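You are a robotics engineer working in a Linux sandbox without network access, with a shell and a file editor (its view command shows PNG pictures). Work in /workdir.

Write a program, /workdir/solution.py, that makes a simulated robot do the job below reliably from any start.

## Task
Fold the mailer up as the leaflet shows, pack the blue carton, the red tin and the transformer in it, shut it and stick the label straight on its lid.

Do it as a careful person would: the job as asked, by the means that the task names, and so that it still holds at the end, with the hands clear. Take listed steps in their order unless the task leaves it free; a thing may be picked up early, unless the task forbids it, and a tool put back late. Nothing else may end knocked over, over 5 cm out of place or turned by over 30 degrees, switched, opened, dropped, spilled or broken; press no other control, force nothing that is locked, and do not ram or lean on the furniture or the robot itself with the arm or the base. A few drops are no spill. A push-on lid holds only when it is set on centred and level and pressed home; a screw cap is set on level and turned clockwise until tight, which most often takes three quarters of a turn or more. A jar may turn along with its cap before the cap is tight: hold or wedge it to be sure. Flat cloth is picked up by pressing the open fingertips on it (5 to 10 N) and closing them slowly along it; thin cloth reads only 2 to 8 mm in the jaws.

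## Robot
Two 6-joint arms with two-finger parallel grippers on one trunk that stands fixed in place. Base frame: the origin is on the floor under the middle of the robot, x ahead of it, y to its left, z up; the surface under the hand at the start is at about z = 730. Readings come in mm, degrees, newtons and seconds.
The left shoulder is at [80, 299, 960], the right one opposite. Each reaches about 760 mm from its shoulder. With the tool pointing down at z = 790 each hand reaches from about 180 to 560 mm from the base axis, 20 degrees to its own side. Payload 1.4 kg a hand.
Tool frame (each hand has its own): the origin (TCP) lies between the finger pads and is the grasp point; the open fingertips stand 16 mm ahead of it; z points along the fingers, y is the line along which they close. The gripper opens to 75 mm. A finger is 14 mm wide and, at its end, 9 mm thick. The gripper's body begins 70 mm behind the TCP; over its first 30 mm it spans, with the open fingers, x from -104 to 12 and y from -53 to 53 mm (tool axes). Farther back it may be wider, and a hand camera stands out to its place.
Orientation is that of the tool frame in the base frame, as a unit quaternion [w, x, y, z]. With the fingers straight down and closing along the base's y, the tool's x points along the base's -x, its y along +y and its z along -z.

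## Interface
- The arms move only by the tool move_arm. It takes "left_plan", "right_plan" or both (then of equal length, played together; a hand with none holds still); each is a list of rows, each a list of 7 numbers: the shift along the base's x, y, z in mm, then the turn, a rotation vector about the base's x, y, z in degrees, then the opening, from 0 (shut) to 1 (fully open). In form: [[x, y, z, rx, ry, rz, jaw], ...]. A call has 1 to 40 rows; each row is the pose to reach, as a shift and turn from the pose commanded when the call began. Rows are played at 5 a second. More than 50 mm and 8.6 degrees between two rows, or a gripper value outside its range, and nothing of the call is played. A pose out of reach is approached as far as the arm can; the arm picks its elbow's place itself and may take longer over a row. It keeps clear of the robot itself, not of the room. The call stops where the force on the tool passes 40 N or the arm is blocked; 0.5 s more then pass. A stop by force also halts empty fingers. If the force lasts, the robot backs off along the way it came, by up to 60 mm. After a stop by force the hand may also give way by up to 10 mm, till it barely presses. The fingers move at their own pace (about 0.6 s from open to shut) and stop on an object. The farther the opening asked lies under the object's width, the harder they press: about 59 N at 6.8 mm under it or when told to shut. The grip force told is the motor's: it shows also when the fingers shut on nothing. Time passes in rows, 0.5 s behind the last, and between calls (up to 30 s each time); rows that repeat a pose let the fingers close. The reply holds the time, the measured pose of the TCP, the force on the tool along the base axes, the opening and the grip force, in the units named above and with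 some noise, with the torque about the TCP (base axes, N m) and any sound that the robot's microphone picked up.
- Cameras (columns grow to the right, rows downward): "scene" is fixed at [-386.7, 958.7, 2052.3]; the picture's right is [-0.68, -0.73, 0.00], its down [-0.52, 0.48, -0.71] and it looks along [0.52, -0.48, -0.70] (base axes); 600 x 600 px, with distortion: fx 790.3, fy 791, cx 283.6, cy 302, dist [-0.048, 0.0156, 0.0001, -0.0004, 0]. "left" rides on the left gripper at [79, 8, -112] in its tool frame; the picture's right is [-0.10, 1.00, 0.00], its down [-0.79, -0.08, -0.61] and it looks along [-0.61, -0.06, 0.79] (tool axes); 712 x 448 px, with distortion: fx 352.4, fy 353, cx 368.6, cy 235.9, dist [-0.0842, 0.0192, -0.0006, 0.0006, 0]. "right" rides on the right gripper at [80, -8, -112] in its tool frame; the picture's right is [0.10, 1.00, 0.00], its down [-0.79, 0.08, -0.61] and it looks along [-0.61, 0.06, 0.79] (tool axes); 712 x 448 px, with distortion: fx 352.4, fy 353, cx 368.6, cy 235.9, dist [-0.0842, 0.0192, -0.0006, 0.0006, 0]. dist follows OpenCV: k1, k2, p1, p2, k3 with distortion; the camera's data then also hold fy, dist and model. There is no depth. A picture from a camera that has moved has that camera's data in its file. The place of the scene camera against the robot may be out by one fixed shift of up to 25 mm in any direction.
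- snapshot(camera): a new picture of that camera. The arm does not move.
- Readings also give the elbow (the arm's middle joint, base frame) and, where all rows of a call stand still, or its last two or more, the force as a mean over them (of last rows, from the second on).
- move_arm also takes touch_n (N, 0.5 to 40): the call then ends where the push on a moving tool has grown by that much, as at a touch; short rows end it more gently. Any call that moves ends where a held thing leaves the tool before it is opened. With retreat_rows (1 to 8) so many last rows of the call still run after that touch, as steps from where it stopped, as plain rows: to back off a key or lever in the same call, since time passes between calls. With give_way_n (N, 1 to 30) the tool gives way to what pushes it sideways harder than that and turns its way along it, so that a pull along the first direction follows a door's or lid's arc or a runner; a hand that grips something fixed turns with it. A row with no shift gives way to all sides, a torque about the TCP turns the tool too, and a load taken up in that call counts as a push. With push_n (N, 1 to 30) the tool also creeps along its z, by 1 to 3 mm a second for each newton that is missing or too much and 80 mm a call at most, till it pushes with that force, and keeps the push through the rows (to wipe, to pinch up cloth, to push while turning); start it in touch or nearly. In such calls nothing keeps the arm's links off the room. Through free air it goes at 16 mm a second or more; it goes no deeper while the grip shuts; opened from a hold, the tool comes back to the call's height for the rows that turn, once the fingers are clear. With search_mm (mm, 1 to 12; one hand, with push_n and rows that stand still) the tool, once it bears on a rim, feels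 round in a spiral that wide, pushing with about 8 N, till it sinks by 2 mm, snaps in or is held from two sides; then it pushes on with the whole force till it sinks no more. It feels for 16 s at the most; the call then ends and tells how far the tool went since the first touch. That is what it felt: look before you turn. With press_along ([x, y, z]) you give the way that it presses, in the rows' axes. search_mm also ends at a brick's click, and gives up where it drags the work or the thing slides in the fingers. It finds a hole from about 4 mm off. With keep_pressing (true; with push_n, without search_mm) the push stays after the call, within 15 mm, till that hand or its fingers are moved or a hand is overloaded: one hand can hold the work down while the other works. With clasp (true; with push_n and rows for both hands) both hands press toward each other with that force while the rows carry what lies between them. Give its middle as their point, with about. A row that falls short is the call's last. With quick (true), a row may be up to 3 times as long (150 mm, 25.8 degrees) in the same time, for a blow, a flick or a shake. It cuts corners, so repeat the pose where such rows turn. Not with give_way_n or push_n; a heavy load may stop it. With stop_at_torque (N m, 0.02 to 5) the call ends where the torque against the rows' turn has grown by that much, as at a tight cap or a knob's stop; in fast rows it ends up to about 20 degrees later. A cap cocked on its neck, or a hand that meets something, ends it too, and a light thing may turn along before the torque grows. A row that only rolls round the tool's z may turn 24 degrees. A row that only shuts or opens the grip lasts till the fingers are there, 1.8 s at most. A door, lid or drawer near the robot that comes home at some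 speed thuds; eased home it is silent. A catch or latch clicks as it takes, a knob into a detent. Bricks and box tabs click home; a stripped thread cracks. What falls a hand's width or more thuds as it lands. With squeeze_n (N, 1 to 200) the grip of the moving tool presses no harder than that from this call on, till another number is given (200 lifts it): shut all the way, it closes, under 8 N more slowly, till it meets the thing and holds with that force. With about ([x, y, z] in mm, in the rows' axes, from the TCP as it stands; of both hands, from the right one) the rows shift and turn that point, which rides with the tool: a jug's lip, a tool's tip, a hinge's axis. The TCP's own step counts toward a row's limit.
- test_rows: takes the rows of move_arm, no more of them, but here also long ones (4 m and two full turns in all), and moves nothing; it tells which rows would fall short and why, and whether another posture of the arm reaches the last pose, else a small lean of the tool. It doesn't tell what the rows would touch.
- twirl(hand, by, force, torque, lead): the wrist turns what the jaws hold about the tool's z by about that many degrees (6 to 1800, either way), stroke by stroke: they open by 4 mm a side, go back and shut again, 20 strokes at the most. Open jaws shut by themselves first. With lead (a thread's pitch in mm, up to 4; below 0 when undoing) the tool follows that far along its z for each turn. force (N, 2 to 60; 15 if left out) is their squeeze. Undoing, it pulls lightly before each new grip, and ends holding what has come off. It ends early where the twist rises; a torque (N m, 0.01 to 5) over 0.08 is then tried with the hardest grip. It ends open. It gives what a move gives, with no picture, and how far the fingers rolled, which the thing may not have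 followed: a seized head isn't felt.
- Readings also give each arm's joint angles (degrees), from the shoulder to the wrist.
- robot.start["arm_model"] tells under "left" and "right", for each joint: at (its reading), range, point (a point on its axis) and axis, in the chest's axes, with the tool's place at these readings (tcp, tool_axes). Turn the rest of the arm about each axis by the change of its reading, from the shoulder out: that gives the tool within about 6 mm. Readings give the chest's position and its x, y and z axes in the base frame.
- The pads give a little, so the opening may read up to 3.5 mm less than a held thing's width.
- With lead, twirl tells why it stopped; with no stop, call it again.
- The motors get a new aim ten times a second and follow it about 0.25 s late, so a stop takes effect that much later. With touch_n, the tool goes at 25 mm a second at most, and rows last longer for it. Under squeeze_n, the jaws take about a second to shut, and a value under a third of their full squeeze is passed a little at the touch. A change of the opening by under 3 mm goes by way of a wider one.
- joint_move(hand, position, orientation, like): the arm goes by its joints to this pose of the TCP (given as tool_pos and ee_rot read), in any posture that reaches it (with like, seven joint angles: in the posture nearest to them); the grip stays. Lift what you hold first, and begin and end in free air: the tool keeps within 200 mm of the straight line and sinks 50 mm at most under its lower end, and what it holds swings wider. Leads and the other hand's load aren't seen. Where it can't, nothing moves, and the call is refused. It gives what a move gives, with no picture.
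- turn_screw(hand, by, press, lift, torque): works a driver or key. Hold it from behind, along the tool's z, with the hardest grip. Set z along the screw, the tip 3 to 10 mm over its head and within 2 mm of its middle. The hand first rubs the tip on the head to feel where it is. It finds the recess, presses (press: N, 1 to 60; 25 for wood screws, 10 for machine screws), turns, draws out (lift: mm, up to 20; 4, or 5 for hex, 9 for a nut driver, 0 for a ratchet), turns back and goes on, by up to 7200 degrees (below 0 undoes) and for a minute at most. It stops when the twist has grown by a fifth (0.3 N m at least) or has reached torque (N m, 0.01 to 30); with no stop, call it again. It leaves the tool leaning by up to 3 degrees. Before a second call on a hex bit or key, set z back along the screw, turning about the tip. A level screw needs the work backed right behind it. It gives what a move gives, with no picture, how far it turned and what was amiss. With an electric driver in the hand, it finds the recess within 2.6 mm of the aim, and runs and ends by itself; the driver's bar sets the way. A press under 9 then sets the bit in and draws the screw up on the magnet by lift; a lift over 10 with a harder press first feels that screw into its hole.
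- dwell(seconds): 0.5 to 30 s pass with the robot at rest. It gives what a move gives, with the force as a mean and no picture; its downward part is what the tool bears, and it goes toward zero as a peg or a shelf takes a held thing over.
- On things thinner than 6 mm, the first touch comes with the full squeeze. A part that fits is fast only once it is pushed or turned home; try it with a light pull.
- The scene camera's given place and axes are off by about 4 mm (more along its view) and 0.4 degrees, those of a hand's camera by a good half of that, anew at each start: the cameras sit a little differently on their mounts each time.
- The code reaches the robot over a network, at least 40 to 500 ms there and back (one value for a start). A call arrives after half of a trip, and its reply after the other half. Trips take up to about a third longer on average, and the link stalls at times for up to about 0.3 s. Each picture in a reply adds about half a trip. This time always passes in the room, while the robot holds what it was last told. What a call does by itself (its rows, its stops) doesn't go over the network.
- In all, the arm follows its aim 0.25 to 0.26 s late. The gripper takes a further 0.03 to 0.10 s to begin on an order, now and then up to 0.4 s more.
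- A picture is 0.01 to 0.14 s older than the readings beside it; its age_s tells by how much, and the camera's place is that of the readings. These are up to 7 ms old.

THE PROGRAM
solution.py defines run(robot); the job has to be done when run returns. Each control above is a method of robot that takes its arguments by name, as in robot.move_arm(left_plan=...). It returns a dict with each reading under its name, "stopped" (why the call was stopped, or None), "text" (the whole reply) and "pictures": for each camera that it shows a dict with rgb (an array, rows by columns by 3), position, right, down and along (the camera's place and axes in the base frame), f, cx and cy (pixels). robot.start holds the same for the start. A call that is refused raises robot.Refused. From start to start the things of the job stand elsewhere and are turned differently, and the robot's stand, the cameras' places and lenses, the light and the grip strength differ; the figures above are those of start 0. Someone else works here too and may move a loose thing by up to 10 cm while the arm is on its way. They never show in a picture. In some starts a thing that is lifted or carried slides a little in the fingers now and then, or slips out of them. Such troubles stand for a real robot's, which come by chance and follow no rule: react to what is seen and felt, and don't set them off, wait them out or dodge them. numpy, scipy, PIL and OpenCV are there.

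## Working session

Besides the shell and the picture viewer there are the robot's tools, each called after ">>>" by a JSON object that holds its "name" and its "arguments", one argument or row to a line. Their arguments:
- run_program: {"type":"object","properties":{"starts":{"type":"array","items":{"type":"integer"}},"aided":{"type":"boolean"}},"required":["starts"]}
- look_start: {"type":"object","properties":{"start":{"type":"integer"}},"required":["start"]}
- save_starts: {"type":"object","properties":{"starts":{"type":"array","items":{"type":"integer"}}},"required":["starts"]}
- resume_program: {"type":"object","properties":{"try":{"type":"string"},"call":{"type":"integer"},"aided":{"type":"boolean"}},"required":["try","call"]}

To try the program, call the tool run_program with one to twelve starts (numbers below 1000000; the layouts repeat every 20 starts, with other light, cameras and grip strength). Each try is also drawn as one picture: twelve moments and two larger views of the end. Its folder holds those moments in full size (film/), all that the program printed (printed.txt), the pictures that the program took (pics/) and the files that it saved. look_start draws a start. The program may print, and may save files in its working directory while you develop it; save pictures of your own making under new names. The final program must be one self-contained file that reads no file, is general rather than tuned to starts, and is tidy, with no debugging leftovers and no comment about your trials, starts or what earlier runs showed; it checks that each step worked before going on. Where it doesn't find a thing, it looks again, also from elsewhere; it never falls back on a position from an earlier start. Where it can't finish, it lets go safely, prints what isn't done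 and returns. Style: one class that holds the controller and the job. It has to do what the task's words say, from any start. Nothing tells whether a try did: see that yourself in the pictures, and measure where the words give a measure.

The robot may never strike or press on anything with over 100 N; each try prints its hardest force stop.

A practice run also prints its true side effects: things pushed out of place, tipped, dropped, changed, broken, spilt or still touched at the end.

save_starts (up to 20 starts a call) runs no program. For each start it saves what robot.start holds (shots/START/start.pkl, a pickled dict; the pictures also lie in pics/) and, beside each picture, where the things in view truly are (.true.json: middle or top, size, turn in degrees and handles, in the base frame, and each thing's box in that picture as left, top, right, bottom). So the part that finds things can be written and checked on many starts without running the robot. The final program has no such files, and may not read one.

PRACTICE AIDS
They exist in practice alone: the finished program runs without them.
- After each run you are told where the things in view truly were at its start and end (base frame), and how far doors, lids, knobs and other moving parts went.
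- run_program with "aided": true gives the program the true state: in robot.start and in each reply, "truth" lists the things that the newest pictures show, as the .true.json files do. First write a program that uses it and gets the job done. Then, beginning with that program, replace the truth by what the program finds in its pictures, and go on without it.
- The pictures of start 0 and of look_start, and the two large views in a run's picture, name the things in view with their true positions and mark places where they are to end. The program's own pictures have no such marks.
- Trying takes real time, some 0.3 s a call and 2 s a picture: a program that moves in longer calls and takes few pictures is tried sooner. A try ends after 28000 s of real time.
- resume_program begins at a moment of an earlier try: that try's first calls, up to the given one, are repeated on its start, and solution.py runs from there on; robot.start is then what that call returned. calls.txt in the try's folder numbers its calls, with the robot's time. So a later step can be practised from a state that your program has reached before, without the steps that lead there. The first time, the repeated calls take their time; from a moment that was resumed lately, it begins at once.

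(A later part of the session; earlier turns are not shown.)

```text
start 100: the program ran to its end; ended at 921 s after 456 calls; force stops 0; side effects: none; picture: runs/117_start100/film.png
truly, at the start (base frame, mm): mailer middle [377.0, 174.0, 742.0], turned -91.0 degrees; blue carton middle [608.0, 436.0, 752.0], turned -58.0 degrees; mailer inside top [381.0, 174.0, 744.0], turned -91.0 degrees; red tin middle [494.0, 436.0, 751.0], turned -180.0 degrees; transformer middle [636.0, 305.0, 752.0], turned -98.0 degrees; label middle [542.0, -103.0, 816.0], turned -91.0 degrees; mailer right front ear middle [289.0, 59.0, 742.0], turned to -0.0 degrees (shut 90.0, open 0.0); mailer left inner wall middle [379.0, 361.0, 742.0], turned to -0.0 degrees (shut 90.0, open 0.0); mailer left wall top middle [379.0, 329.0, 742.0], turned to -0.0 degrees (shut 90.0, open 0.0); mailer right inner wall middle [375.0, -13.0, 742.0], turned to -0.0 degrees (shut 90.0, open 0.0); mailer right wall top middle [375.0, 19.0, 742.0], turned to -0.0 degrees (shut 90.0, open 0.0); mailer left outer wall middle [379.0, 296.0, 742.0], turned to 0.0 degrees (shut 90.0, open 0.0); mailer left front ear middle [292.0, 291.0, 742.0], turned to -0.0 degrees (shut 90.0, open 0.0); mailer right outer wall middle [376.0, 51.0, 742.0], turned to 0.0 degrees (shut 90.0, open 0.0); mailer left back ear middle [465.0, 289.0, 742.0], turned to 0.0 degrees (shut 90.0, open 0.0); mailer front wall middle [290.0, 175.0, 742.0], turned to 0.0 degrees (shut 90.0, open 0.0)
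truly, at the end (base frame, mm): mailer middle [391.0, 176.0, 742.0], turned -85.0 degrees; label middle [391.0, 153.0, 800.0], turned -84.0 degrees; mailer left wall top middle [382.0, 266.0, 800.0], turned to 92.8 degrees (shut 90.0, open 0.0); mailer left outer wall middle [382.0, 269.0, 772.0], turned to 89.5 degrees (shut 90.0, open 0.0); mailer left lid wing middle [383.0, 258.0, 777.0], turned to 89.3 degrees (shut 90.0, open 0.0); mailer left inner wall middle [383.0, 262.0, 772.0], turned to 86.5 degrees (shut 90.0, open 0.0); mailer lid middle [391.0, 176.0, 798.0], turned to 91.0 degrees (shut 90.0, open 0.0); mailer front wall middle [330.0, 171.0, 771.0], turned to 85.9 degrees (shut 90.0, open 0.0); mailer tuck flap middle [334.0, 171.0, 770.0], turned to 88.5 degrees (shut 90.0, open 0.0); mailer back wall middle [449.0, 182.0, 772.0], turned to 91.3 degrees (shut 90.0, open 0.0); mailer right wall top middle [399.0, 86.0, 801.0], turned to 84.9 degrees (shut 90.0, open 0.0); mailer right lid wing middle [398.0, 95.0, 777.0], turned to 92.5 degrees (shut 90.0, open 0.0); mailer right front ear middle [364.0, 83.0, 772.0], turned to 89.5 degrees (shut 90.0, open 0.0); packing board middle [447.0, 173.0, 735.0], turned -91.0 degrees; mailer right inner wall middle [399.0, 90.0, 773.0], turned to 94.4 degrees (shut 90.0, open 0.0); mailer right outer wall middle [399.0, 83.0, 772.0], turned to 89.5 degrees (shut 90.0, open 0.0)
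truly, parts that move: mailer right front ear turns from 90 (shut) to 0 (open) degrees: -0 at the start, -14.9 to 161.7 on the way, 89.5 at the end; mailer left inner wall turns from 90 (shut) to 0 (open) degrees: -0 at the start, -0 to 111.4 on the way, 86.5 at the end; mailer left wall top turns from 90 (shut) to 0 (open) degrees: -0 at the start, -0 to 97 on the way, 92.8 at the end; mailer right inner wall turns from 90 (shut) to 0 (open) degrees: -0 at the start, -0 to 99.8 on the way, 94.4 at the end; mailer right wall top turns from 90 (shut) to 0 (open) degrees: -0 at the start, -0 to 99 on the way, 84.9 at the end; mailer left outer wall turns from 90 (shut) to 0 (open) degrees: 0 at the start, -1.2 to 90.6 on the way, 89.5 at the end; mailer left front ear turns from 90 (shut) to 0 (open) degrees: -0 at the start, -14.9 to 164.4 on the way, 89.5 at the end; mailer right outer wall turns from 90 (shut) to 0 (open) degrees: 0 at the start, 0 to 90.5 on the way, 89.5 at the end
The mailer is folded, packed, shut and labelled.
```

```bash
cd /workdir && ls runs/117_start82 runs/117_start82/pics | head -60; cut -c1-220 runs/117_start82/calls.txt | tail -120
```

```text
runs/117_start82:
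calls.txt
film
film.png
pics
printed.txt
solution.py

runs/117_start82/pics:
000_left.json
000_left.png
000_right.json
000_right.png
000_scene.json
000_scene.png
004_left.json
004_left.png
006_left.json
006_left.png
008_left.json
008_left.png
011_left.json
011_left.png
013_left.json
013_left.png
015_left.json
015_left.png
018_left.json
018_left.png
020_left.json
020_left.png
022_left.json
022_left.png
025_left.json
025_left.png
027_left.json
027_left.png
029_left.json
029_left.png
032_left.json
032_left.png
034_left.json
034_left.png
036_left.json
036_left.png
039_left.json
039_left.png
041_left.json
041_left.png
043_left.json
043_left.png
046_left.json
046_left.png
048_left.json
048_left.png
050_left.json
050_left.png
053_left.json
053_left.png
057_right.json
1 2.6 s move_arm
2 5.2 s move_arm
3 5.4 s snapshot
4 6.6 s dwell
5 6.7 s snapshot
6 9.8 s move_arm
7 9.9 s snapshot
8 11.1 s dwell
9 11.3 s snapshot
10 13.8 s move_arm
11 14.0 s snapshot
12 15.2 s dwell
13 15.4 s snapshot
14 18.1 s move_arm
15 18.2 s snapshot
16 19.4 s dwell
17 19.6 s snapshot
18 21.8 s move_arm
19 21.9 s snapshot
20 23.2 s dwell
21 23.3 s snapshot
22 25.7 s move_arm
23 25.8 s snapshot
24 27.1 s dwell
25 27.3 s snapshot
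26 30.3 s move_arm
27 30.4 s snapshot
28 31.9 s dwell
29 32.0 s snapshot
30 34.6 s move_arm
31 34.8 s snapshot
32 36.0 s dwell
33 36.1 s snapshot
34 39.5 s move_arm
35 39.6 s snapshot
36 40.8 s dwell
37 40.9 s snapshot
38 43.6 s move_arm
39 43.7 s snapshot
40 45.0 s dwell
41 45.1 s snapshot
42 48.0 s move_arm
43 48.1 s snapshot
44 49.3 s dwell
45 49.4 s snapshot
46 53.1 s move_arm
47 55.8 s move_arm
48 56.0 s snapshot
49 57.2 s dwell
50 57.3 s snapshot
51 63.3 s move_arm
52 63.5 s snapshot
53 64.7 s dwell
54 64.8 s snapshot
55 67.4 s move_arm
56 67.5 s snapshot
57 68.7 s dwell
58 68.8 s snapshot
59 75.2 s move_arm
60 75.3 s snapshot
61 76.6 s dwell
62 76.8 s snapshot
63 79.1 s move_arm
64 79.2 s snapshot
65 80.4 s dwell
66 80.5 s snapshot
67 83.0 s move_arm
68 83.2 s snapshot
69 84.4 s dwell
70 84.5 s snapshot
71 87.6 s move_arm
72 87.8 s snapshot
73 89.0 s dwell
74 89.1 s snapshot
75 91.7 s move_arm
76 91.9 s snapshot
77 93.1 s dwell
78 93.2 s snapshot
79 96.7 s move_arm
80 96.8 s snapshot
81 98.0 s dwell
82 98.1 s snapshot
83 100.9 s move_arm
84 101.0 s snapshot
85 102.2 s dwell
86 102.4 s snapshot
87 105.2 s move_arm
88 105.3 s snapshot
89 106.6 s dwell
90 106.7 s snapshot
91 110.4 s move_arm
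92 123.0 s move_arm
93 123.9 s move_arm
94 125.4 s move_arm
95 126.4 s move_arm
96 127.5 s move_arm
97 128.3 s move_arm
98 129.8 s move_arm
99 130.8 s move_arm
100 133.8 s move_arm
101 135.7 s move_arm
102 135.9 s snapshot
103 137.1 s dwell
104 137.2 s snapshot
105 137.5 s snapshot
106 138.7 s dwell
107 138.8 s snapshot
108 144.1 s move_arm
109 145.2 s move_arm
110 147.9 s move_arm
111 148.7 s move_arm
112 150.0 s move_arm
113 151.3 s move_arm
114 155.3 s move_arm
115 156.6 s move_arm
116 158.1 s move_arm
117 161.6 s move_arm
```

```bash
cd /workdir && cat src/d_fold.py
```

```text
    # ---- holding and feeling

    def check(self, holds, otherwise):
        if not holds:
            raise self.Failed(otherwise)

    def has_card(self, hand):
        return 0.7 < self.width(hand) < 6

    def hold_down(self, hand, place, rot, over, force=22, level=CARD):
        """Presses on a lying panel with the shut fingers."""
        corner = min(((x, y, TIP) for x in (-6, 7) for y in (-7.5, 7.5)), key=lambda p: (rot @ p)[2])

        def tip(z, share=0.0):
            return self.at([*place, level + z], rot, 0, corner, (0, 0, -share * force))

        depth = 2
        self.reach(hand, [tip(z) for z in (over, 20, 12, 5, 2, -1)] + [tip(-depth, 0.7)], hold=1)
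        for _ in range(4):
            missing = force - self.state[hand + "_wrist_force"][2]
            if missing < 4:
                break
            depth += missing / 5
            self.go(hand, [tip(-depth, 0.7)], step=2, hold=1)

    def hold_floor(self, hand):
        self.hold_down(hand, (-41, 47 * SIDE[hand]), self.tilt(-2, 21 * SIDE[hand], -86 * SIDE[hand]), 128)

    def leave_floor(self, hand):
        here = self.here(hand)
        self.go(hand, [self.moved(here, [4 * (z > 0), SIDE[hand] * y, z])
                       for y, z in ((0, 0), (0, 20), (25, 90), (110, 130))])

    def feel_board(self, hand, at_height, on_tool):
        """The height at which a fingertip's corner meets the board."""
        self.go(hand, [at_height(6)])
        for z in np.arange(0, -8, -1.5):
            self.go(hand, [at_height(z)], step=2, hold=1)
            if self.state[hand + "_wrist_force"][2] > 4.5:
                break
        return self.fingertip(hand, on_tool)[2]

    def overshoot(self, hand):
        """How far the fingertips stand beyond their waypoint, in the mailer's axes."""
        (pos, rot), goal = self.pose(hand), self.goal[hand]
        return (pos - goal.pos + TIP * (rot - goal.rot)[:, 2]) @ self.turn(z=self.box[2])

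    def follow(self, hand):
        """Takes the mailer to be where the hand that holds it has got to."""
        self.box[:2] = self.placed(self.overshoot(hand))[:2]
        self.goal[hand] = None

    # ---- front and back wall

    def front_grip(self, front, jaw=0.0, back=0.0, out=0.0, centred=False):
        """The right hand at the front wall's edge. Past the wrist's reach the jaws open and one finger presses on."""
        over = max(0, front - 122)
        jaw = max(jaw, 3 + 0.45 * over if over else 0)
        point = self.on("front", {"back": back, "front": front}, (-103.5 - 0.7 * out, 25 - 0.7 * out, 0), lying="back")
        return self.at(point + [0.1 * over, 0, 0], self.tilt(back + front - over - 90, -52, 90), jaw,
                       (0, max(CARD, 0 if centred else jaw) / 2, TIP), np.array([6.75, 0, -13.5]) * min(1, over / 20))

    def ear_grip(self, back, jaw=0.0, tool=None, out=0.0, centred=False):
        """The left hand at the flat left ear of the back wall, which it turns the wall by."""
        tool = back if tool is None else tool
        over = max(0, tool - 122)
        jaw = max(jaw, 3 + 0.45 * over if over else 0)
        centred = centred or not jaw
        point = self.on("left back ear", {"back": back}, (101, 108 + out, centred * CARD / 2))
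        return self.at(point - [0.1 * over, 0, 0], self.tilt(90 - tool + over, 32, 90), jaw,
                       (0, 0 if centred else -jaw / 2, TIP), np.array([-4, 0, -6]) * min(1, over / 8))

    def lift_floor(self):
        """With the back wall held down, rolls the floor up by the front edge; ends with that edge pinched.

        A first small lift leaves the edge a little off the board, and tells where it gives under the finger."""
        low, high, corner = self.tilt(-4, -34, 90), self.tilt(-27.3, -36, 71.7), (7, WIDE / 2, TIP)

        def flat(x, z, force=0.0):
            return self.at([x, 20, z], low, WIDE, corner, (force, 0, 0))

        def lifted(angle, share=1.0, sink=0.0):
            point = self.on("front", {"back": angle, "front": angle / 4}, (sink - 117.5, 20, 0), lying="back")
            return self.at(point + [1 + give * np.interp(angle, [40, 75], [1, 0]), 0, board - 2],
                           self.blend(low, high, (angle - 25) / 35), WIDE, corner,
                           (share * np.interp(angle, [20, 45, 65], [7, 5, 2]), 0, 0))

        self.reach("right", [flat(-110, 70), flat(-121, 30)])
        board, give = self.feel_board("right", lambda z: flat(-121, z), corner), 0
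        self.go("right", [flat(-121, board - 1)] + [flat(-116, board - 1, 7)] * 2
                + [lifted(a) for a in (2, 5, 10, 16, 16)], step=10)
        give = self.overshoot("right")[0]
        if give > 11:
            self.go("right", [flat(-110, 70)])
            return False
        self.go("right", [lifted(a) for a in (19, 22, 22, 15, 8)]
                + [flat(-119, 4), flat(-122, 2), flat(-122, board - 2.5)], hold=1)
        self.go("right", [flat(-121, board - 1)] + [flat(give - 116, board - 1, 7)] * 2
                + [lifted(a) for a in (2, 5, 10, 16)], step=10)
        self.go("right", [lifted(a, 1, max(0, a - 62)) for a in (22, 28, 34, 41, 48, 56, 64, 70, 76, 82)])
        self.wait(5)
        self.go("right", [lifted(a, 0.3, 20) for a in (70, 60, 50)])
        self.go("right", [self.front_grip(3, jaw, back=52) for jaw in (WIDE, 45, 19)])
        self.go("right", [self.front_grip(3, back=52)], hold=3)
        return self.has_card("right")

    def make_room(self):
        """Pushes a blank that lies close to the robot outward, by the near edges of its inner walls."""
        way = min(NEAREST - self.box[0], 28)
        corner = {hand: (7, 7.5 * SIDE[hand], TIP) for hand in HANDS}

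        def tip(hand, x, z):
            return self.at([x, SIDE[hand] * 185, z], self.tilt(3, 8 * SIDE[hand], -90 * SIDE[hand]), 0, corner[hand])

        if way > 4:
            self.move({h: self.via(h, tip(h, 0, 0).rot) + [tip(h, -62, 90), tip(h, -62, 20)] for h in HANDS})
            board = {h: self.feel_board(h, lambda z: tip(h, -62, z), corner[h]) for h in HANDS}
            self.both(lambda h: [tip(h, -62, board[h]), tip(h, way - 53, board[h]),
                                 tip(h, way - 60, 4), tip(h, way - 62, 40)], step=8)
            self.box[0] += way
            self.locate()

    def raise_front(self):
        for _ in range(3):
            self.make_room()
            self.hold_down("left", (95, 70), self.tilt(16, 37.2, -100.4), 78)
            lifted = any(self.lift_floor() for _ in range(3))
            here = self.here("left")
            self.go("left", [here, self.moved(here, back=30), self.moved(here, [-45, 70, 50], back=35)])
            if lifted:
                break
            self.locate(("back", "lid"))
        self.check(lifted, "the front edge could not be lifted")
        path = [self.front_grip(front, back=back)
                for back, front in ((45, 12), (35, 28), (25, 45), (15, 63), (6, 80), (0, 90))]
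        self.box[0] = min(self.box[0], self.home[0] + 4)
        self.go("right", path + [self.front_grip(a) for a in (92, 100, 112, 122)], hold=1)
        self.follow("right")
        self.go("right", [self.front_grip(a) for a in (127, 132, 138, 144, 149)], hold=1)
        self.wait(8)
        self.go("right", [self.front_grip(a, 16.5) for a in (144, 138, 130, 123, 115, 107, 99)]
                + [self.front_grip(88, 16.5, centred=True)])
        self.go("right", [self.front_grip(88, jaw, centred=True) for jaw in (7.5, 0)], hold=2)
        self.folds.update(front=84, back=40)

    def take_front(self, nearest):
        """Squares the mailer up by its front wall, far enough from the robot for the wrists to have room."""
        self.reach("right", [self.front_grip(front, jaw, out=out, centred=True) for front, jaw, out in (
            (88, 34, 110), (86, 34, 50), (86, 34, 0), (88, 22.5, 0), (88, 11, 0), (88, 0, 0))], hold=3)
        self.check(self.has_card("right"), "the front wall was missed")
        self.box = np.array([max(nearest, self.home[0]), self.home[1], 0])
        self.go("right", [self.moved(self.front_grip(90, centred=True), [0, 0, 3])], step=8, hold=2)

    def off_front(self, front):
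        """The right hand's way out of its grip on the front wall."""
        return [self.front_grip(front, jaw, out=out, centred=True)
                for jaw, out in ((7.5, 0), (16.5, 0), (16.5, 50), (16.5, 110))]

    def crease_back(self):
        """Takes the mailer over from the right hand by the back wall's ear, and turns that wall well past upright."""
        beside = self.ear_grip(40, WIDE, 80, out=60, centred=True)
        self.reach("left", [self.moved(beside, [0, 0, 60])]
                   + [self.ear_grip(45, 56, 77, out, centred=True) for out in (40, 8)], hold=1)
        self.go("left", [self.ear_grip(back, jaw, max(75, back)) for back, jaw in (
            (40, 45), (50, 34), (60, 22.5), (70, 15), (80, 9), (82, 0))], hold=3)
        self.go("right", self.off_front(88) + [self.parked("right")])
        if self.has_card("left"):
            self.go("left", [self.ear_grip(a) for a in (90, 100, 111, 122)], hold=1)
            self.follow("left")
            self.go("left", [self.ear_grip(a) for a in (127, 132, 138, 143)], hold=1)
            self.wait(8)
            self.go("left", [self.ear_grip(a, 16.5) for a in (138, 130, 123, 114, 105, 96)])
            self.folds.update(back=74)
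        self.go("left", [self.ear_grip(a, jaw, out=out, centred=True)
                         for a, jaw, out in ((85, 22.5, 0), (80, 30, 0), (80, 30, 70))])

    def raise_back(self):
        """Creases the back wall, again where it springs back too far."""
        for _ in range(3):
            if self.has_card("right"):
                self.crease_back()
            self.locate(("front", "back", "lid"))
            self.check(self.folds["front"] > 70, "the front wall does not stand")
            if self.folds["back"] > 58:
                return
            self.take_front(NEAREST - 5)
        raise self.Failed("the back wall does not stand")

    # ---- side walls

    def fold_ear(self, hand, wall):
        """Sweeps an ear in with the pad of one finger, well past square so that it stays in.

        The jaws answer sooner than the arm, so their orders trail by a waypoint,
        or the finger would slip off the ear's tip."""
        ear, side, end = f"{hand} {wall} ear", SIDE[hand], 1 if wall == "back" else -1
        opening, place, postures = EAR_SWEEP[ear]

        def sweep(angle, share=1.0, up=0.0, jaw=None):
            folds = {**self.folds, ear: angle}
            gap = np.interp(angle, [20, 90, 102, 114], [opening, 10, 10, 0])
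            point = end * np.interp(angle, [0, 70, 100, 150], [place, 79, 80, 78]), side * 136, -4.5
            rot = self.tilt(*(np.interp(angle, (-8, 40, 90, 150), column) for column in zip(*postures)))
            return self.at(self.on(ear, folds, point) + [0, 0, up], rot, gap if jaw is None else jaw,
                           (0, -end * (gap / 2 + 3.75), 14),
                           share * np.interp(angle, [0, 20, 160], [0, 1.5, 2.5]) * self.normal(ear, folds))

        start = sweep(-8 if wall == "back" else -14, 0)
        self.reach(hand, [self.moved(start, [end * x, side * y, z]) for x, y, z in (
            (5, 42, 95), (10, 30, 35), (10, 8, 8), (0, 0, 0))])
        path = [sweep(a) for a in (0, 10, 20, 32, 45, 60, 75, 90, 102, 114, 126, 138, 155)]
        self.go(hand, [now._replace(jaw=before.jaw) for before, now in zip([start] + path, path)], hold=18)
        up = -10 if hand == "left" else 0
        back = [sweep(a, share, up * k, 0) for a, share, k in (
            (140, 0.5, 0.2), (125, 0.3, 0.7), (110, 0.1, 1), (95, 0, 1), (78, 0, 1), (78, 0, 1), (78, 0, 1))]
        self.go(hand, back + [self.moved(back[-1], [-8, side * 25, 10]), self.moved(back[-1], [-10, side * 45, 60])])
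        self.folds[ear] = 91

    def secure_ear(self, hand, wall):
        """Folds an ear in, again if need be, till the hand's camera sees that it no longer stands out."""
        ear = f"{hand} {wall} ear"
        for _ in range(3):
            self.fold_ear(hand, wall)
            self.reach(hand, [self.lookout(hand)], hold=1)
            if self.support([self.look(hand)], {ear: 90}, {ear: 5}) > 0:
                return
            self.folds[ear] = 15
            self.leave_floor(OTHER[hand])
            self.locate(("front", "back", "lid", ear))
            self.hold_floor(OTHER[hand])
        raise self.Failed(f"the {ear} did not stay in")

    def side_folds(self, hand, outer, top, inner):
        return {hand + " outer": outer, hand + " top": top, hand + " inner": inner}

    def at_edge(self, hand, y, z, force=0.0):
        """The shut fingers beside a lying side, their inner corner this far from the middle and this high."""
        side = SIDE[hand]
        return self.at([-6, side * y, z], self.tilt(-16, 2 * side, 0), 0, (7, -7.5 * side, TIP), (0, -side * force, 0))

    def crease_side(self, hand):
        """Lifts the side's far edge by friction, so that it stays up far enough for a finger to get under it."""
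        side, tip = SIDE[hand], partial(self.at_edge, hand)

        def edge(outer, top, inner, force=5.0, sink=1.5):
            point = self.on(hand + " inner", self.side_folds(hand, outer, top, inner), (0, side * 215.6, CARD / 2))
            return tip(side * point[1] - give, board + point[2] - CARD / 2 - sink, force)

        def catch():
            return ([tip(221.5, board - 1)] + [tip(215 - give, board - 1, 5)] * 2
                    + [edge(1, 1, 1), edge(3, 3, 2), edge(5, 5, 4)])

        board, give = self.feel_board(hand, partial(tip, 222), (7, -7.5 * side, TIP)), 0
        self.go(hand, catch() + [edge(8, 7, 6)], step=10, hold=1)
        give = -side * self.overshoot(hand)[1] - 1.5
        if give > 9:
            return False
        self.go(hand, [tip(214, 15, 3), tip(220, 4), tip(223, 2), tip(223, board - 2.5)], hold=1)
        self.go(hand, catch() + [edge(7, 10, 7), edge(8, 20, 10, 4, 2.5),
                                 edge(8, 33, 12, 4, 3), edge(8, 48, 14, 3, 3)], step=10, hold=6)
        self.go(hand, [edge(5, 38, 8, 1, 3), edge(0, 27, 2, 0, 3), tip(222, 26)], step=10)
        return True

    def rolling(self, hand, outer, curl, gap=0.0, out=0.0):
        """The inner finger on the inner wall as the side rises and curls in."""
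        side, angle = SIDE[hand], outer + curl
        folds = self.side_folds(hand, outer, 0.75 * curl, 0.25 * curl)
        point = self.on(hand + " inner", folds,
                        (-10, side * (158.5 + np.interp(angle, [36, 100, 240], [48, 38, 42])), -4.5))
        push = self.normal(hand + " inner", folds) * np.interp(angle, [30, 60, 130, 240], [0, 2, 2.5, 3])
        push[1] *= np.interp(angle, [100, 130], [1, 0])
        lean, pitch = np.interp(angle, [60, 130], [26, 30]), np.interp(angle, [70, 170], [14, 19])
        rot = self.turn(x=-side * lean) @ self.tilt(-pitch, 0, 0)
        return self.at(point + [0, side * out, 0], rot, gap, (0, -side * (gap / 2 + 3.75), 12), push)
< truncated lines 275-310 >
...ds(hand, 10, 20, 5)) > 0:
                    return
            self.go(hand, [self.moved(self.here(hand), [0, 20 * SIDE[hand], 50]),
                           self.at_edge(hand, 222, 110), self.at_edge(hand, 222, 60)])
        raise self.Failed(f"the {hand} side did not come up")

    def square_walls(self):
        """The left hand pushes the front wall upright and holds the back wall so, which lowers the ears' tips."""
        rot, here = self.tilt(-2, 25, -86), self.here("left")

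        def behind(front, up=0.0):
            return self.at(self.on("front", {"front": front}, (-105, 55, -4.5)) + [0, 0, up], rot, 0, (0, 3.75, 14))

        self.go("left", [here, self.moved(here, [8, 0, 20]), self.moved(here, [8, 20, 75]), behind(55, 45), behind(60)])
        self.go("left", [behind(a) for a in (70, 80, 87, 92)], hold=1)
        self.go("left", [behind(80), behind(70), behind(66, 60), self.at([-50, 170, 150], rot)])
        self.reach("left", [self.moved(self.ear_grip(70, 60, 80, 60, centred=True), [0, 0, 60])]
                   + [self.ear_grip(72, 52, 80, out, centred=True) for out in (40, 0)], hold=1)
        self.go("left", [self.ear_grip(66, 34, 80), self.ear_grip(76, 19, 82), self.ear_grip(86, 9),
                         self.ear_grip(88), self.ear_grip(89)], hold=3)
        self.check(self.has_card("left"), "the back wall's ear was missed")

    def latch_side(self, hand):
        """Swings the inner wall down, squeezes it to the outer wall and draws it down till its tabs click."""
        self.go(hand, [self.closing(hand, *pose) for pose in (
            (102, 27, 42), (112, 22, 43), (124, 12, 45), (135, 3, 47), (146, -5, 49), (156, -10, 50))], step=12)
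        home = self.closing(hand, 181, -9, 48, clear=0, force=0)
        shut = home._replace(jaw=0)
        self.clicked = False
        self.go(hand, [self.closing(hand, *pose) for pose in ((164, -10, 50), (171, -10, 49), (177, -10, 48, -1))]
                + [home._replace(jaw=home.jaw - 2.25), shut], hold=4, squeeze_n=45)
        self.go(hand, [shut], hold=4, squeeze_n=8)
        for depth, force in ((2, 5), (4, 9), (6, 12)):
            self.go(hand, [self.moved(shut, [0, 0, -depth])._replace(push=force * shut.rot[:, 2])], hold=2)
            if self.clicked:
                break
        self.go(hand, [self.here(hand, 0), self.here(hand, 26)], hold=2, squeeze_n=200)
        free = self.here(hand, 52)._replace(rot=self.turn(z=self.box[2]) @ self.tilt(-21, 0, 0))
        self.go(hand, [self.moved(free, [-5, 0, z]) for z in (8, 70, 110)])
        self.folds.update(self.side_folds(hand, 89, 82, 98), front=86, back=88)

    def seat_side(self, hand):
        """Checks that a rolled wall stands, and presses its top down level.

        Where no click was heard, it is looked at once more."""
        def above(z, force=0.0):
            return self.at([-18, SIDE[hand] * 88.5, z], self.tilt(-21, 0, 0), 0, (7, 0, TIP), (0, 0, -force))

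        def stands():
            return self.support(self.locate(("front", "back", "lid")), {}, self.side_folds(hand, 55, 60, 45)) > 0

        self.check(stands(), f"the {hand} wall did not latch")
        self.reach(hand, [above(130), above(80)])
        lag = self.settle(hand, above(68), tries=2) * [1, 1, 0]
        self.go(hand, [self.moved(above(z, force), lag)
                       for z, force in ((65, 0), (62, 0), (60, 8), (58, 14), (56, 20))], hold=4)
        self.go(hand, [above(66), above(110)])
        self.folds.update(self.side_folds(hand, 89.5, 87, 93))
        self.check(self.clicked or stands(), f"the {hand} wall came open again")

    def fold_right_ears(self):
        self.hold_floor("left")
        self.secure_ear("right", "back")
        self.leave_floor("left")
        self.take_front(NEAREST + 12)
        self.go("right", self.off_front(90))
        self.locate(("front", "back", "lid"))

    def fold_right_side(self):
        self.hold_floor("left")
        self.secure_ear("right", "front")
        self.raise_side("right")
        self.square_walls()
        self.curl_side("right")
        self.latch_side("right")
        self.go("left", [self.ear_grip(a, jaw, out=out, centred=True) for a, jaw, out in (
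            (88, 11, 0), (87, 22.5, 0), (87, 30, 0), (87, 30, 70))])
        self.seat_side("right")

    def fold_left_side(self):
        self.hold_floor("right")
        for wall in ("back", "front"):
            self.secure_ear("left", wall)
        self.raise_side("left")
        self.curl_side("left")
        self.leave_floor("right")
        self.latch_side("left")
        self.seat_side("left")

    # ---- the lid

    def on_wing(self, hand, angle, x, y, z):
        return self.on(hand + " wing", {**self.folds, hand + " wing": angle}, (x, SIDE[hand] * y, z))

    def beside_lid(self, hand):
        return self.tilt(0, 47, -90) if hand == "left" else self.tilt(0, -50, 90)

    def pinch_wings(self):
        """Bends both wings of the lid at once, so that the mailer does not turn; they spring back half way."""
        def pinch(hand, angle, jaw=0.0, back=0.0):
            rot = self.turn(z=SIDE[hand] * angle) @ self.beside_lid(hand)
            return self.moved(self.at(self.on_wing(hand, angle, 187.5, 118, CARD / 2), rot, jaw), back=back)

        caught, empty = {}, HANDS
        for rest in (0, 50, 25):
            self.move({h: [pinch(h, rest, 45, back=70), pinch(h, rest, 45)] for h in empty}, hold=1)
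            self.move({h: [pinch(h, rest, 22.5), pinch(h, rest)] for h in empty}, hold=3)
            caught |= {h: rest for h in empty if self.has_card(h)}
            empty = [h for h in empty if h not in caught]
            if not empty:
                break
            self.move({h: [pinch(h, rest, 45)] * 3 + [pinch(h, rest, 45, back=70)] for h in empty})
        self.check(not empty, "a wing of the lid was missed")
        self.both(lambda h: [pinch(h, max(angle, caught[h])) for angle in (15, 30, 45, 60, 72, 84)], hold=8)
        self.both(lambda h: [pinch(h, 70), pinch(h, 55), pinch(h, 48, 11), pinch(h, 46, 22.5), pinch(h, 46, 22.5, 50)])
        self.folds.update({hand + " wing": 44 for hand in HANDS})

    def squeeze_wings(self):
        """Sweeps both wings in and squeezes them against the lid, so that they stay square to it."""
        def claw(hand, angle, force=0.0, gap=42.0, out=0.0):
            return self.at(self.on_wing(hand, angle, 185.5, 115, 0) + [0, SIDE[hand] * out, 0],
                           self.beside_lid(hand), gap, (-6, -SIDE[hand] * gap / 2, TIP), (0, -SIDE[hand] * force, 0))

        def release(hand, gap, out=0.0):
            point = self.on("lid", self.folds, (185.5, SIDE[hand] * 56, -gap / 12)) + [0, SIDE[hand] * out, 0.4 * out]
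            return self.at(point, self.beside_lid(hand), gap, (-6, SIDE[hand] * gap / 2, TIP))

        self.both(lambda h: [claw(h, 28, out=45), claw(h, 35, out=8)], hold=1)
        self.both(lambda h: [claw(h, *pose)
                             for pose in ((45, 1), (60, 2), (75, 3), (90, 4), (105, 4))], step=12, hold=1)
        self.both(lambda h: [claw(h, *pose)
                             for pose in ((118, 4, 36), (130, 3, 29), (141, 2.5, 23), (152, 2, 15.5 + 1.5 * SIDE[h]))],
                  step=12, hold=1)
        self.wait(2)
        self.both(lambda h: [release(h, *pose)
                             for pose in ((30,), (50,), (70,), (70,), (70,), (70, 40), (70, 100))], step=20)
        self.folds.update({hand + " wing": 88 for hand in HANDS})

    def fold_wings(self):
        """A squeeze that drags the mailer along has had one wing only, and is done again."""
        self.pinch_wings()
        self.locate(("lid",))
        for _ in range(3):
            before = self.box[:2]
            self.squeeze_wings()
            views = self.locate(("lid", "flap"))
            if np.linalg.norm(self.box[:2] - before) < 7:
                break
        self.check(all(self.support(views, {}, {hand + " wing": 45}) > 0 for hand in HANDS),
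                   "the lid's wings did not stay in")

    def bend_flap(self):
        """Pinches the tuck flap over and presses it on with the rear finger; tells whether it went down far enough."""
        def grip(flap, jaw=0.0, back=0.0):
            point = self.on("flap", {**self.folds, "flap": flap}, (276, -35, CARD / 2))
            return self.moved(self.at(point, self.tilt(-flap, -54, 90), jaw, (0, 0, 12)), back=back)

        def press(flap, tool, force, jaw=60.0):
            point = self.on("flap", {**self.folds, "flap": flap}, (274, -35, 0))
            return self.at(point, self.tilt(-tool, -54, 90), jaw, (0, -jaw / 2, TIP), (0.27 * force, 0, -force))

        def height():
            return self.fingertip("right", (0, -30, TIP))[2]

        rest = self.folds["flap"]
        self.reach("right", [grip(rest, 50, back=70), grip(rest, 50)], hold=1)
        self.go("right", [grip(rest, 22.5), grip(rest)], hold=3)
        if not self.has_card("right"):
            self.go("right", [grip(rest, 50)] * 3 + [grip(rest, 50, back=70)])
            return False
        self.go("right", [grip(a) for a in (15, 30, 45, 60, 74) if a > rest], hold=1)
        self.go("right", [press(77, 74, force, jaw)
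                          for jaw, force in ((7.5, 3), (22.5, 4.5), (37.5, 4.5), (60, 4.5))], hold=1)
        self.go("right", [press(87, 68, 5), press(99, 62, 5.3), press(112, 56, 5.3)], hold=1)
        bears = height() > 150
        for force in np.arange(6, 13, 0.8):
            if height() > 168:
                self.go("right", [press(112, 56, force)], hold=1)
        self.wait(4)
        bent = bears and height() < 168
        self.go("right", [press(100, 56, 3.5), press(80, 56, 1),
                          press(58, 56, 0), self.moved(press(45, 52, 0), back=70)])
        self.folds["flap"] = 68 if bent else 36
        return bent

    def crease_flap(self):
        for _ in range(3):
            bent = self.bend_flap()
            self.locate(("lid",))
            if bent:
                return
        raise self.Failed("the tuck flap did not stay bent")

    def lid_folds(self, lid, flap=0.0):
        """The folds with the lid leaning this far from upright; it takes the back wall along at first."""
        back = np.interp(lid, [5, 35], [86.5, 91])
        return {"back": back, "lid": lid + 90 - back, "flap": flap}

    def on_flap(self, lid, flap, gap, push=(0, 0, 0), reach=38.0, slant=None):
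        """The right hand astride the lid's ridge, with its front finger on the flap."""
        point = self.on("flap", self.lid_folds(lid, flap), (232 + reach, -25, 0))
        pitch = max(-30, lid - (slant or 90 - flap / 2))
        return self.at(point, self.turn(z=-5 - self.box[2]) @ self.tilt(-pitch, -66, 90), gap, (7, gap / 2, TIP), push)

    def on_lid(self, lid, force=0.0):
        """The left hand's shut fingers on the lid."""
        folds = self.lid_folds(lid)
        return self.at(self.on("lid", folds, (204, 40, 0)), self.tilt(0, 40, -90),
                       0, (6, -5, TIP), force * self.normal("lid", folds))

    def lean_lid(self, rest):
        """Leans an upright lid by its flap, pressing down so that the mailer neither slides nor tips."""
        self.go("right", [self.on_flap(rest + lean, flap, 56, (-0.3 * force, 0, -force), slant=30 + lean)
                          for lean, flap, force in ((1, 66, 0.4), (6, 78, 2), (11, 85, 3), (16, 88, 3.3))],
                step=10, hold=1)
        self.go("right", [self.on_flap(lid, 88, 56, (0, 0, -3))
                          for lid in np.linspace(rest + 16, 48, 5)[1:]], step=10, hold=1)

    def tuck_flap(self):
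        """The left hand bears on the lid while the right one pushes the flap in behind the front wall."""
        def pushed(lid, flap, reach=38.0):
            force = np.interp(flap, [55, 114], [0, 4]) * self.normal("flap", self.lid_folds(lid, flap))
            return self.on_flap(lid, flap, 68, force, reach)

        def borne(lid):
            return self.on_lid(lid, np.interp(lid - rest, [3, 40], [0, 2.3]))

        rest = self.folds["back"] + self.folds["lid"] - 90
        leaned = rest < 32
        above = self.on_flap(rest, 30, 56, slant=30)
        self.reach("right", [self.moved(above, [0, -80, 30]), above])
        self.settle("right", self.on_flap(rest, 50 if leaned else 40, 56, slant=30))
        if leaned:
            self.lean_lid(rest)
        else:
            self.go("right", [pushed(rest, flap, 42) for flap in (50, 62, 75)], step=10)
        self.reach("left", [self.moved(self.on_lid(36), [0, 40, 50]), self.on_lid(36), self.on_lid(43)])
        self.go("left", [self.on_lid(48), borne(52)], step=8, hold=1)
        self.go("right", [pushed(52, flap) for flap in (88, 97, 106, 114)], step=10, hold=1)
        for steps in (((57, 38), (62, 38)), ((66, 35), (70, 29))):
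            self.move({"left": [borne(lid) for lid, _ in steps],
                       "right": [pushed(lid, 114, reach) for lid, reach in steps]}, step=10, hold=1)
        free = self.moved(self.on_flap(70, 80, 68, reach=29), [0, 0, 5])
        self.move({"left": [self.on_lid(74, 4)], "right": [free]}, step=10)
        self.go("right", [self.moved(free, [0, 0, 15], back=80)])

    def see_lid(self):
        """Looks how far the lid has gone; returns the views."""
        views = self.locate(("front",))
        shapes = [{**self.folds, "lid": lid, "flap": 86 if lid > 70 else 65} for lid in (*range(3, 84, 8), 93)]
        self.folds = max(shapes, key=lambda folds: sum(self.likeness(view, self.box, folds) for view in views))
        if self.folds["lid"] < 70:
            self.box, self.folds, _ = self.fit_mailer(views, self.box, ("lid",))
        return views

    def press_lid(self, path, seconds):
        """Presses the lid down along a path of angles and forces, and leaves it free to rise again."""
        self.go("left", [self.on_lid(*pose) for pose in path], step=8, hold=1)
        self.wait(seconds)
        self.go("left", [self.on_lid(lid) for lid in (path[-1][0] - 5, 70, 50)]
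                + [self.moved(self.on_lid(50), back=80)])

    def shut_lid(self):
        """Shuts the lid and sees that it stays.

        The flap holds it by its spring, so one that has let go is first bent back."""
        for force in (10, 14, 18, 18):
            if self.folds["lid"] > 45:
                self.reach("left", [self.moved(self.on_lid(42), back=80), self.on_lid(42)])
            if 45 < self.folds["lid"] < 70:
                self.press_lid([(60, 1), (72, 3), (83, 8)], 2)
                self.see_lid()
            if self.folds["lid"] < 70:
                self.tuck_flap()
            self.press_lid([(83, 5), (87, 7), (93, force)], 6)
            self.folds.update(front=85, back=88, lid=93, flap=86)
            self.wait(30)
            self.see_lid()
            if self.folds["lid"] > 90:
                return
        raise self.Failed("the lid did not stay shut")
```

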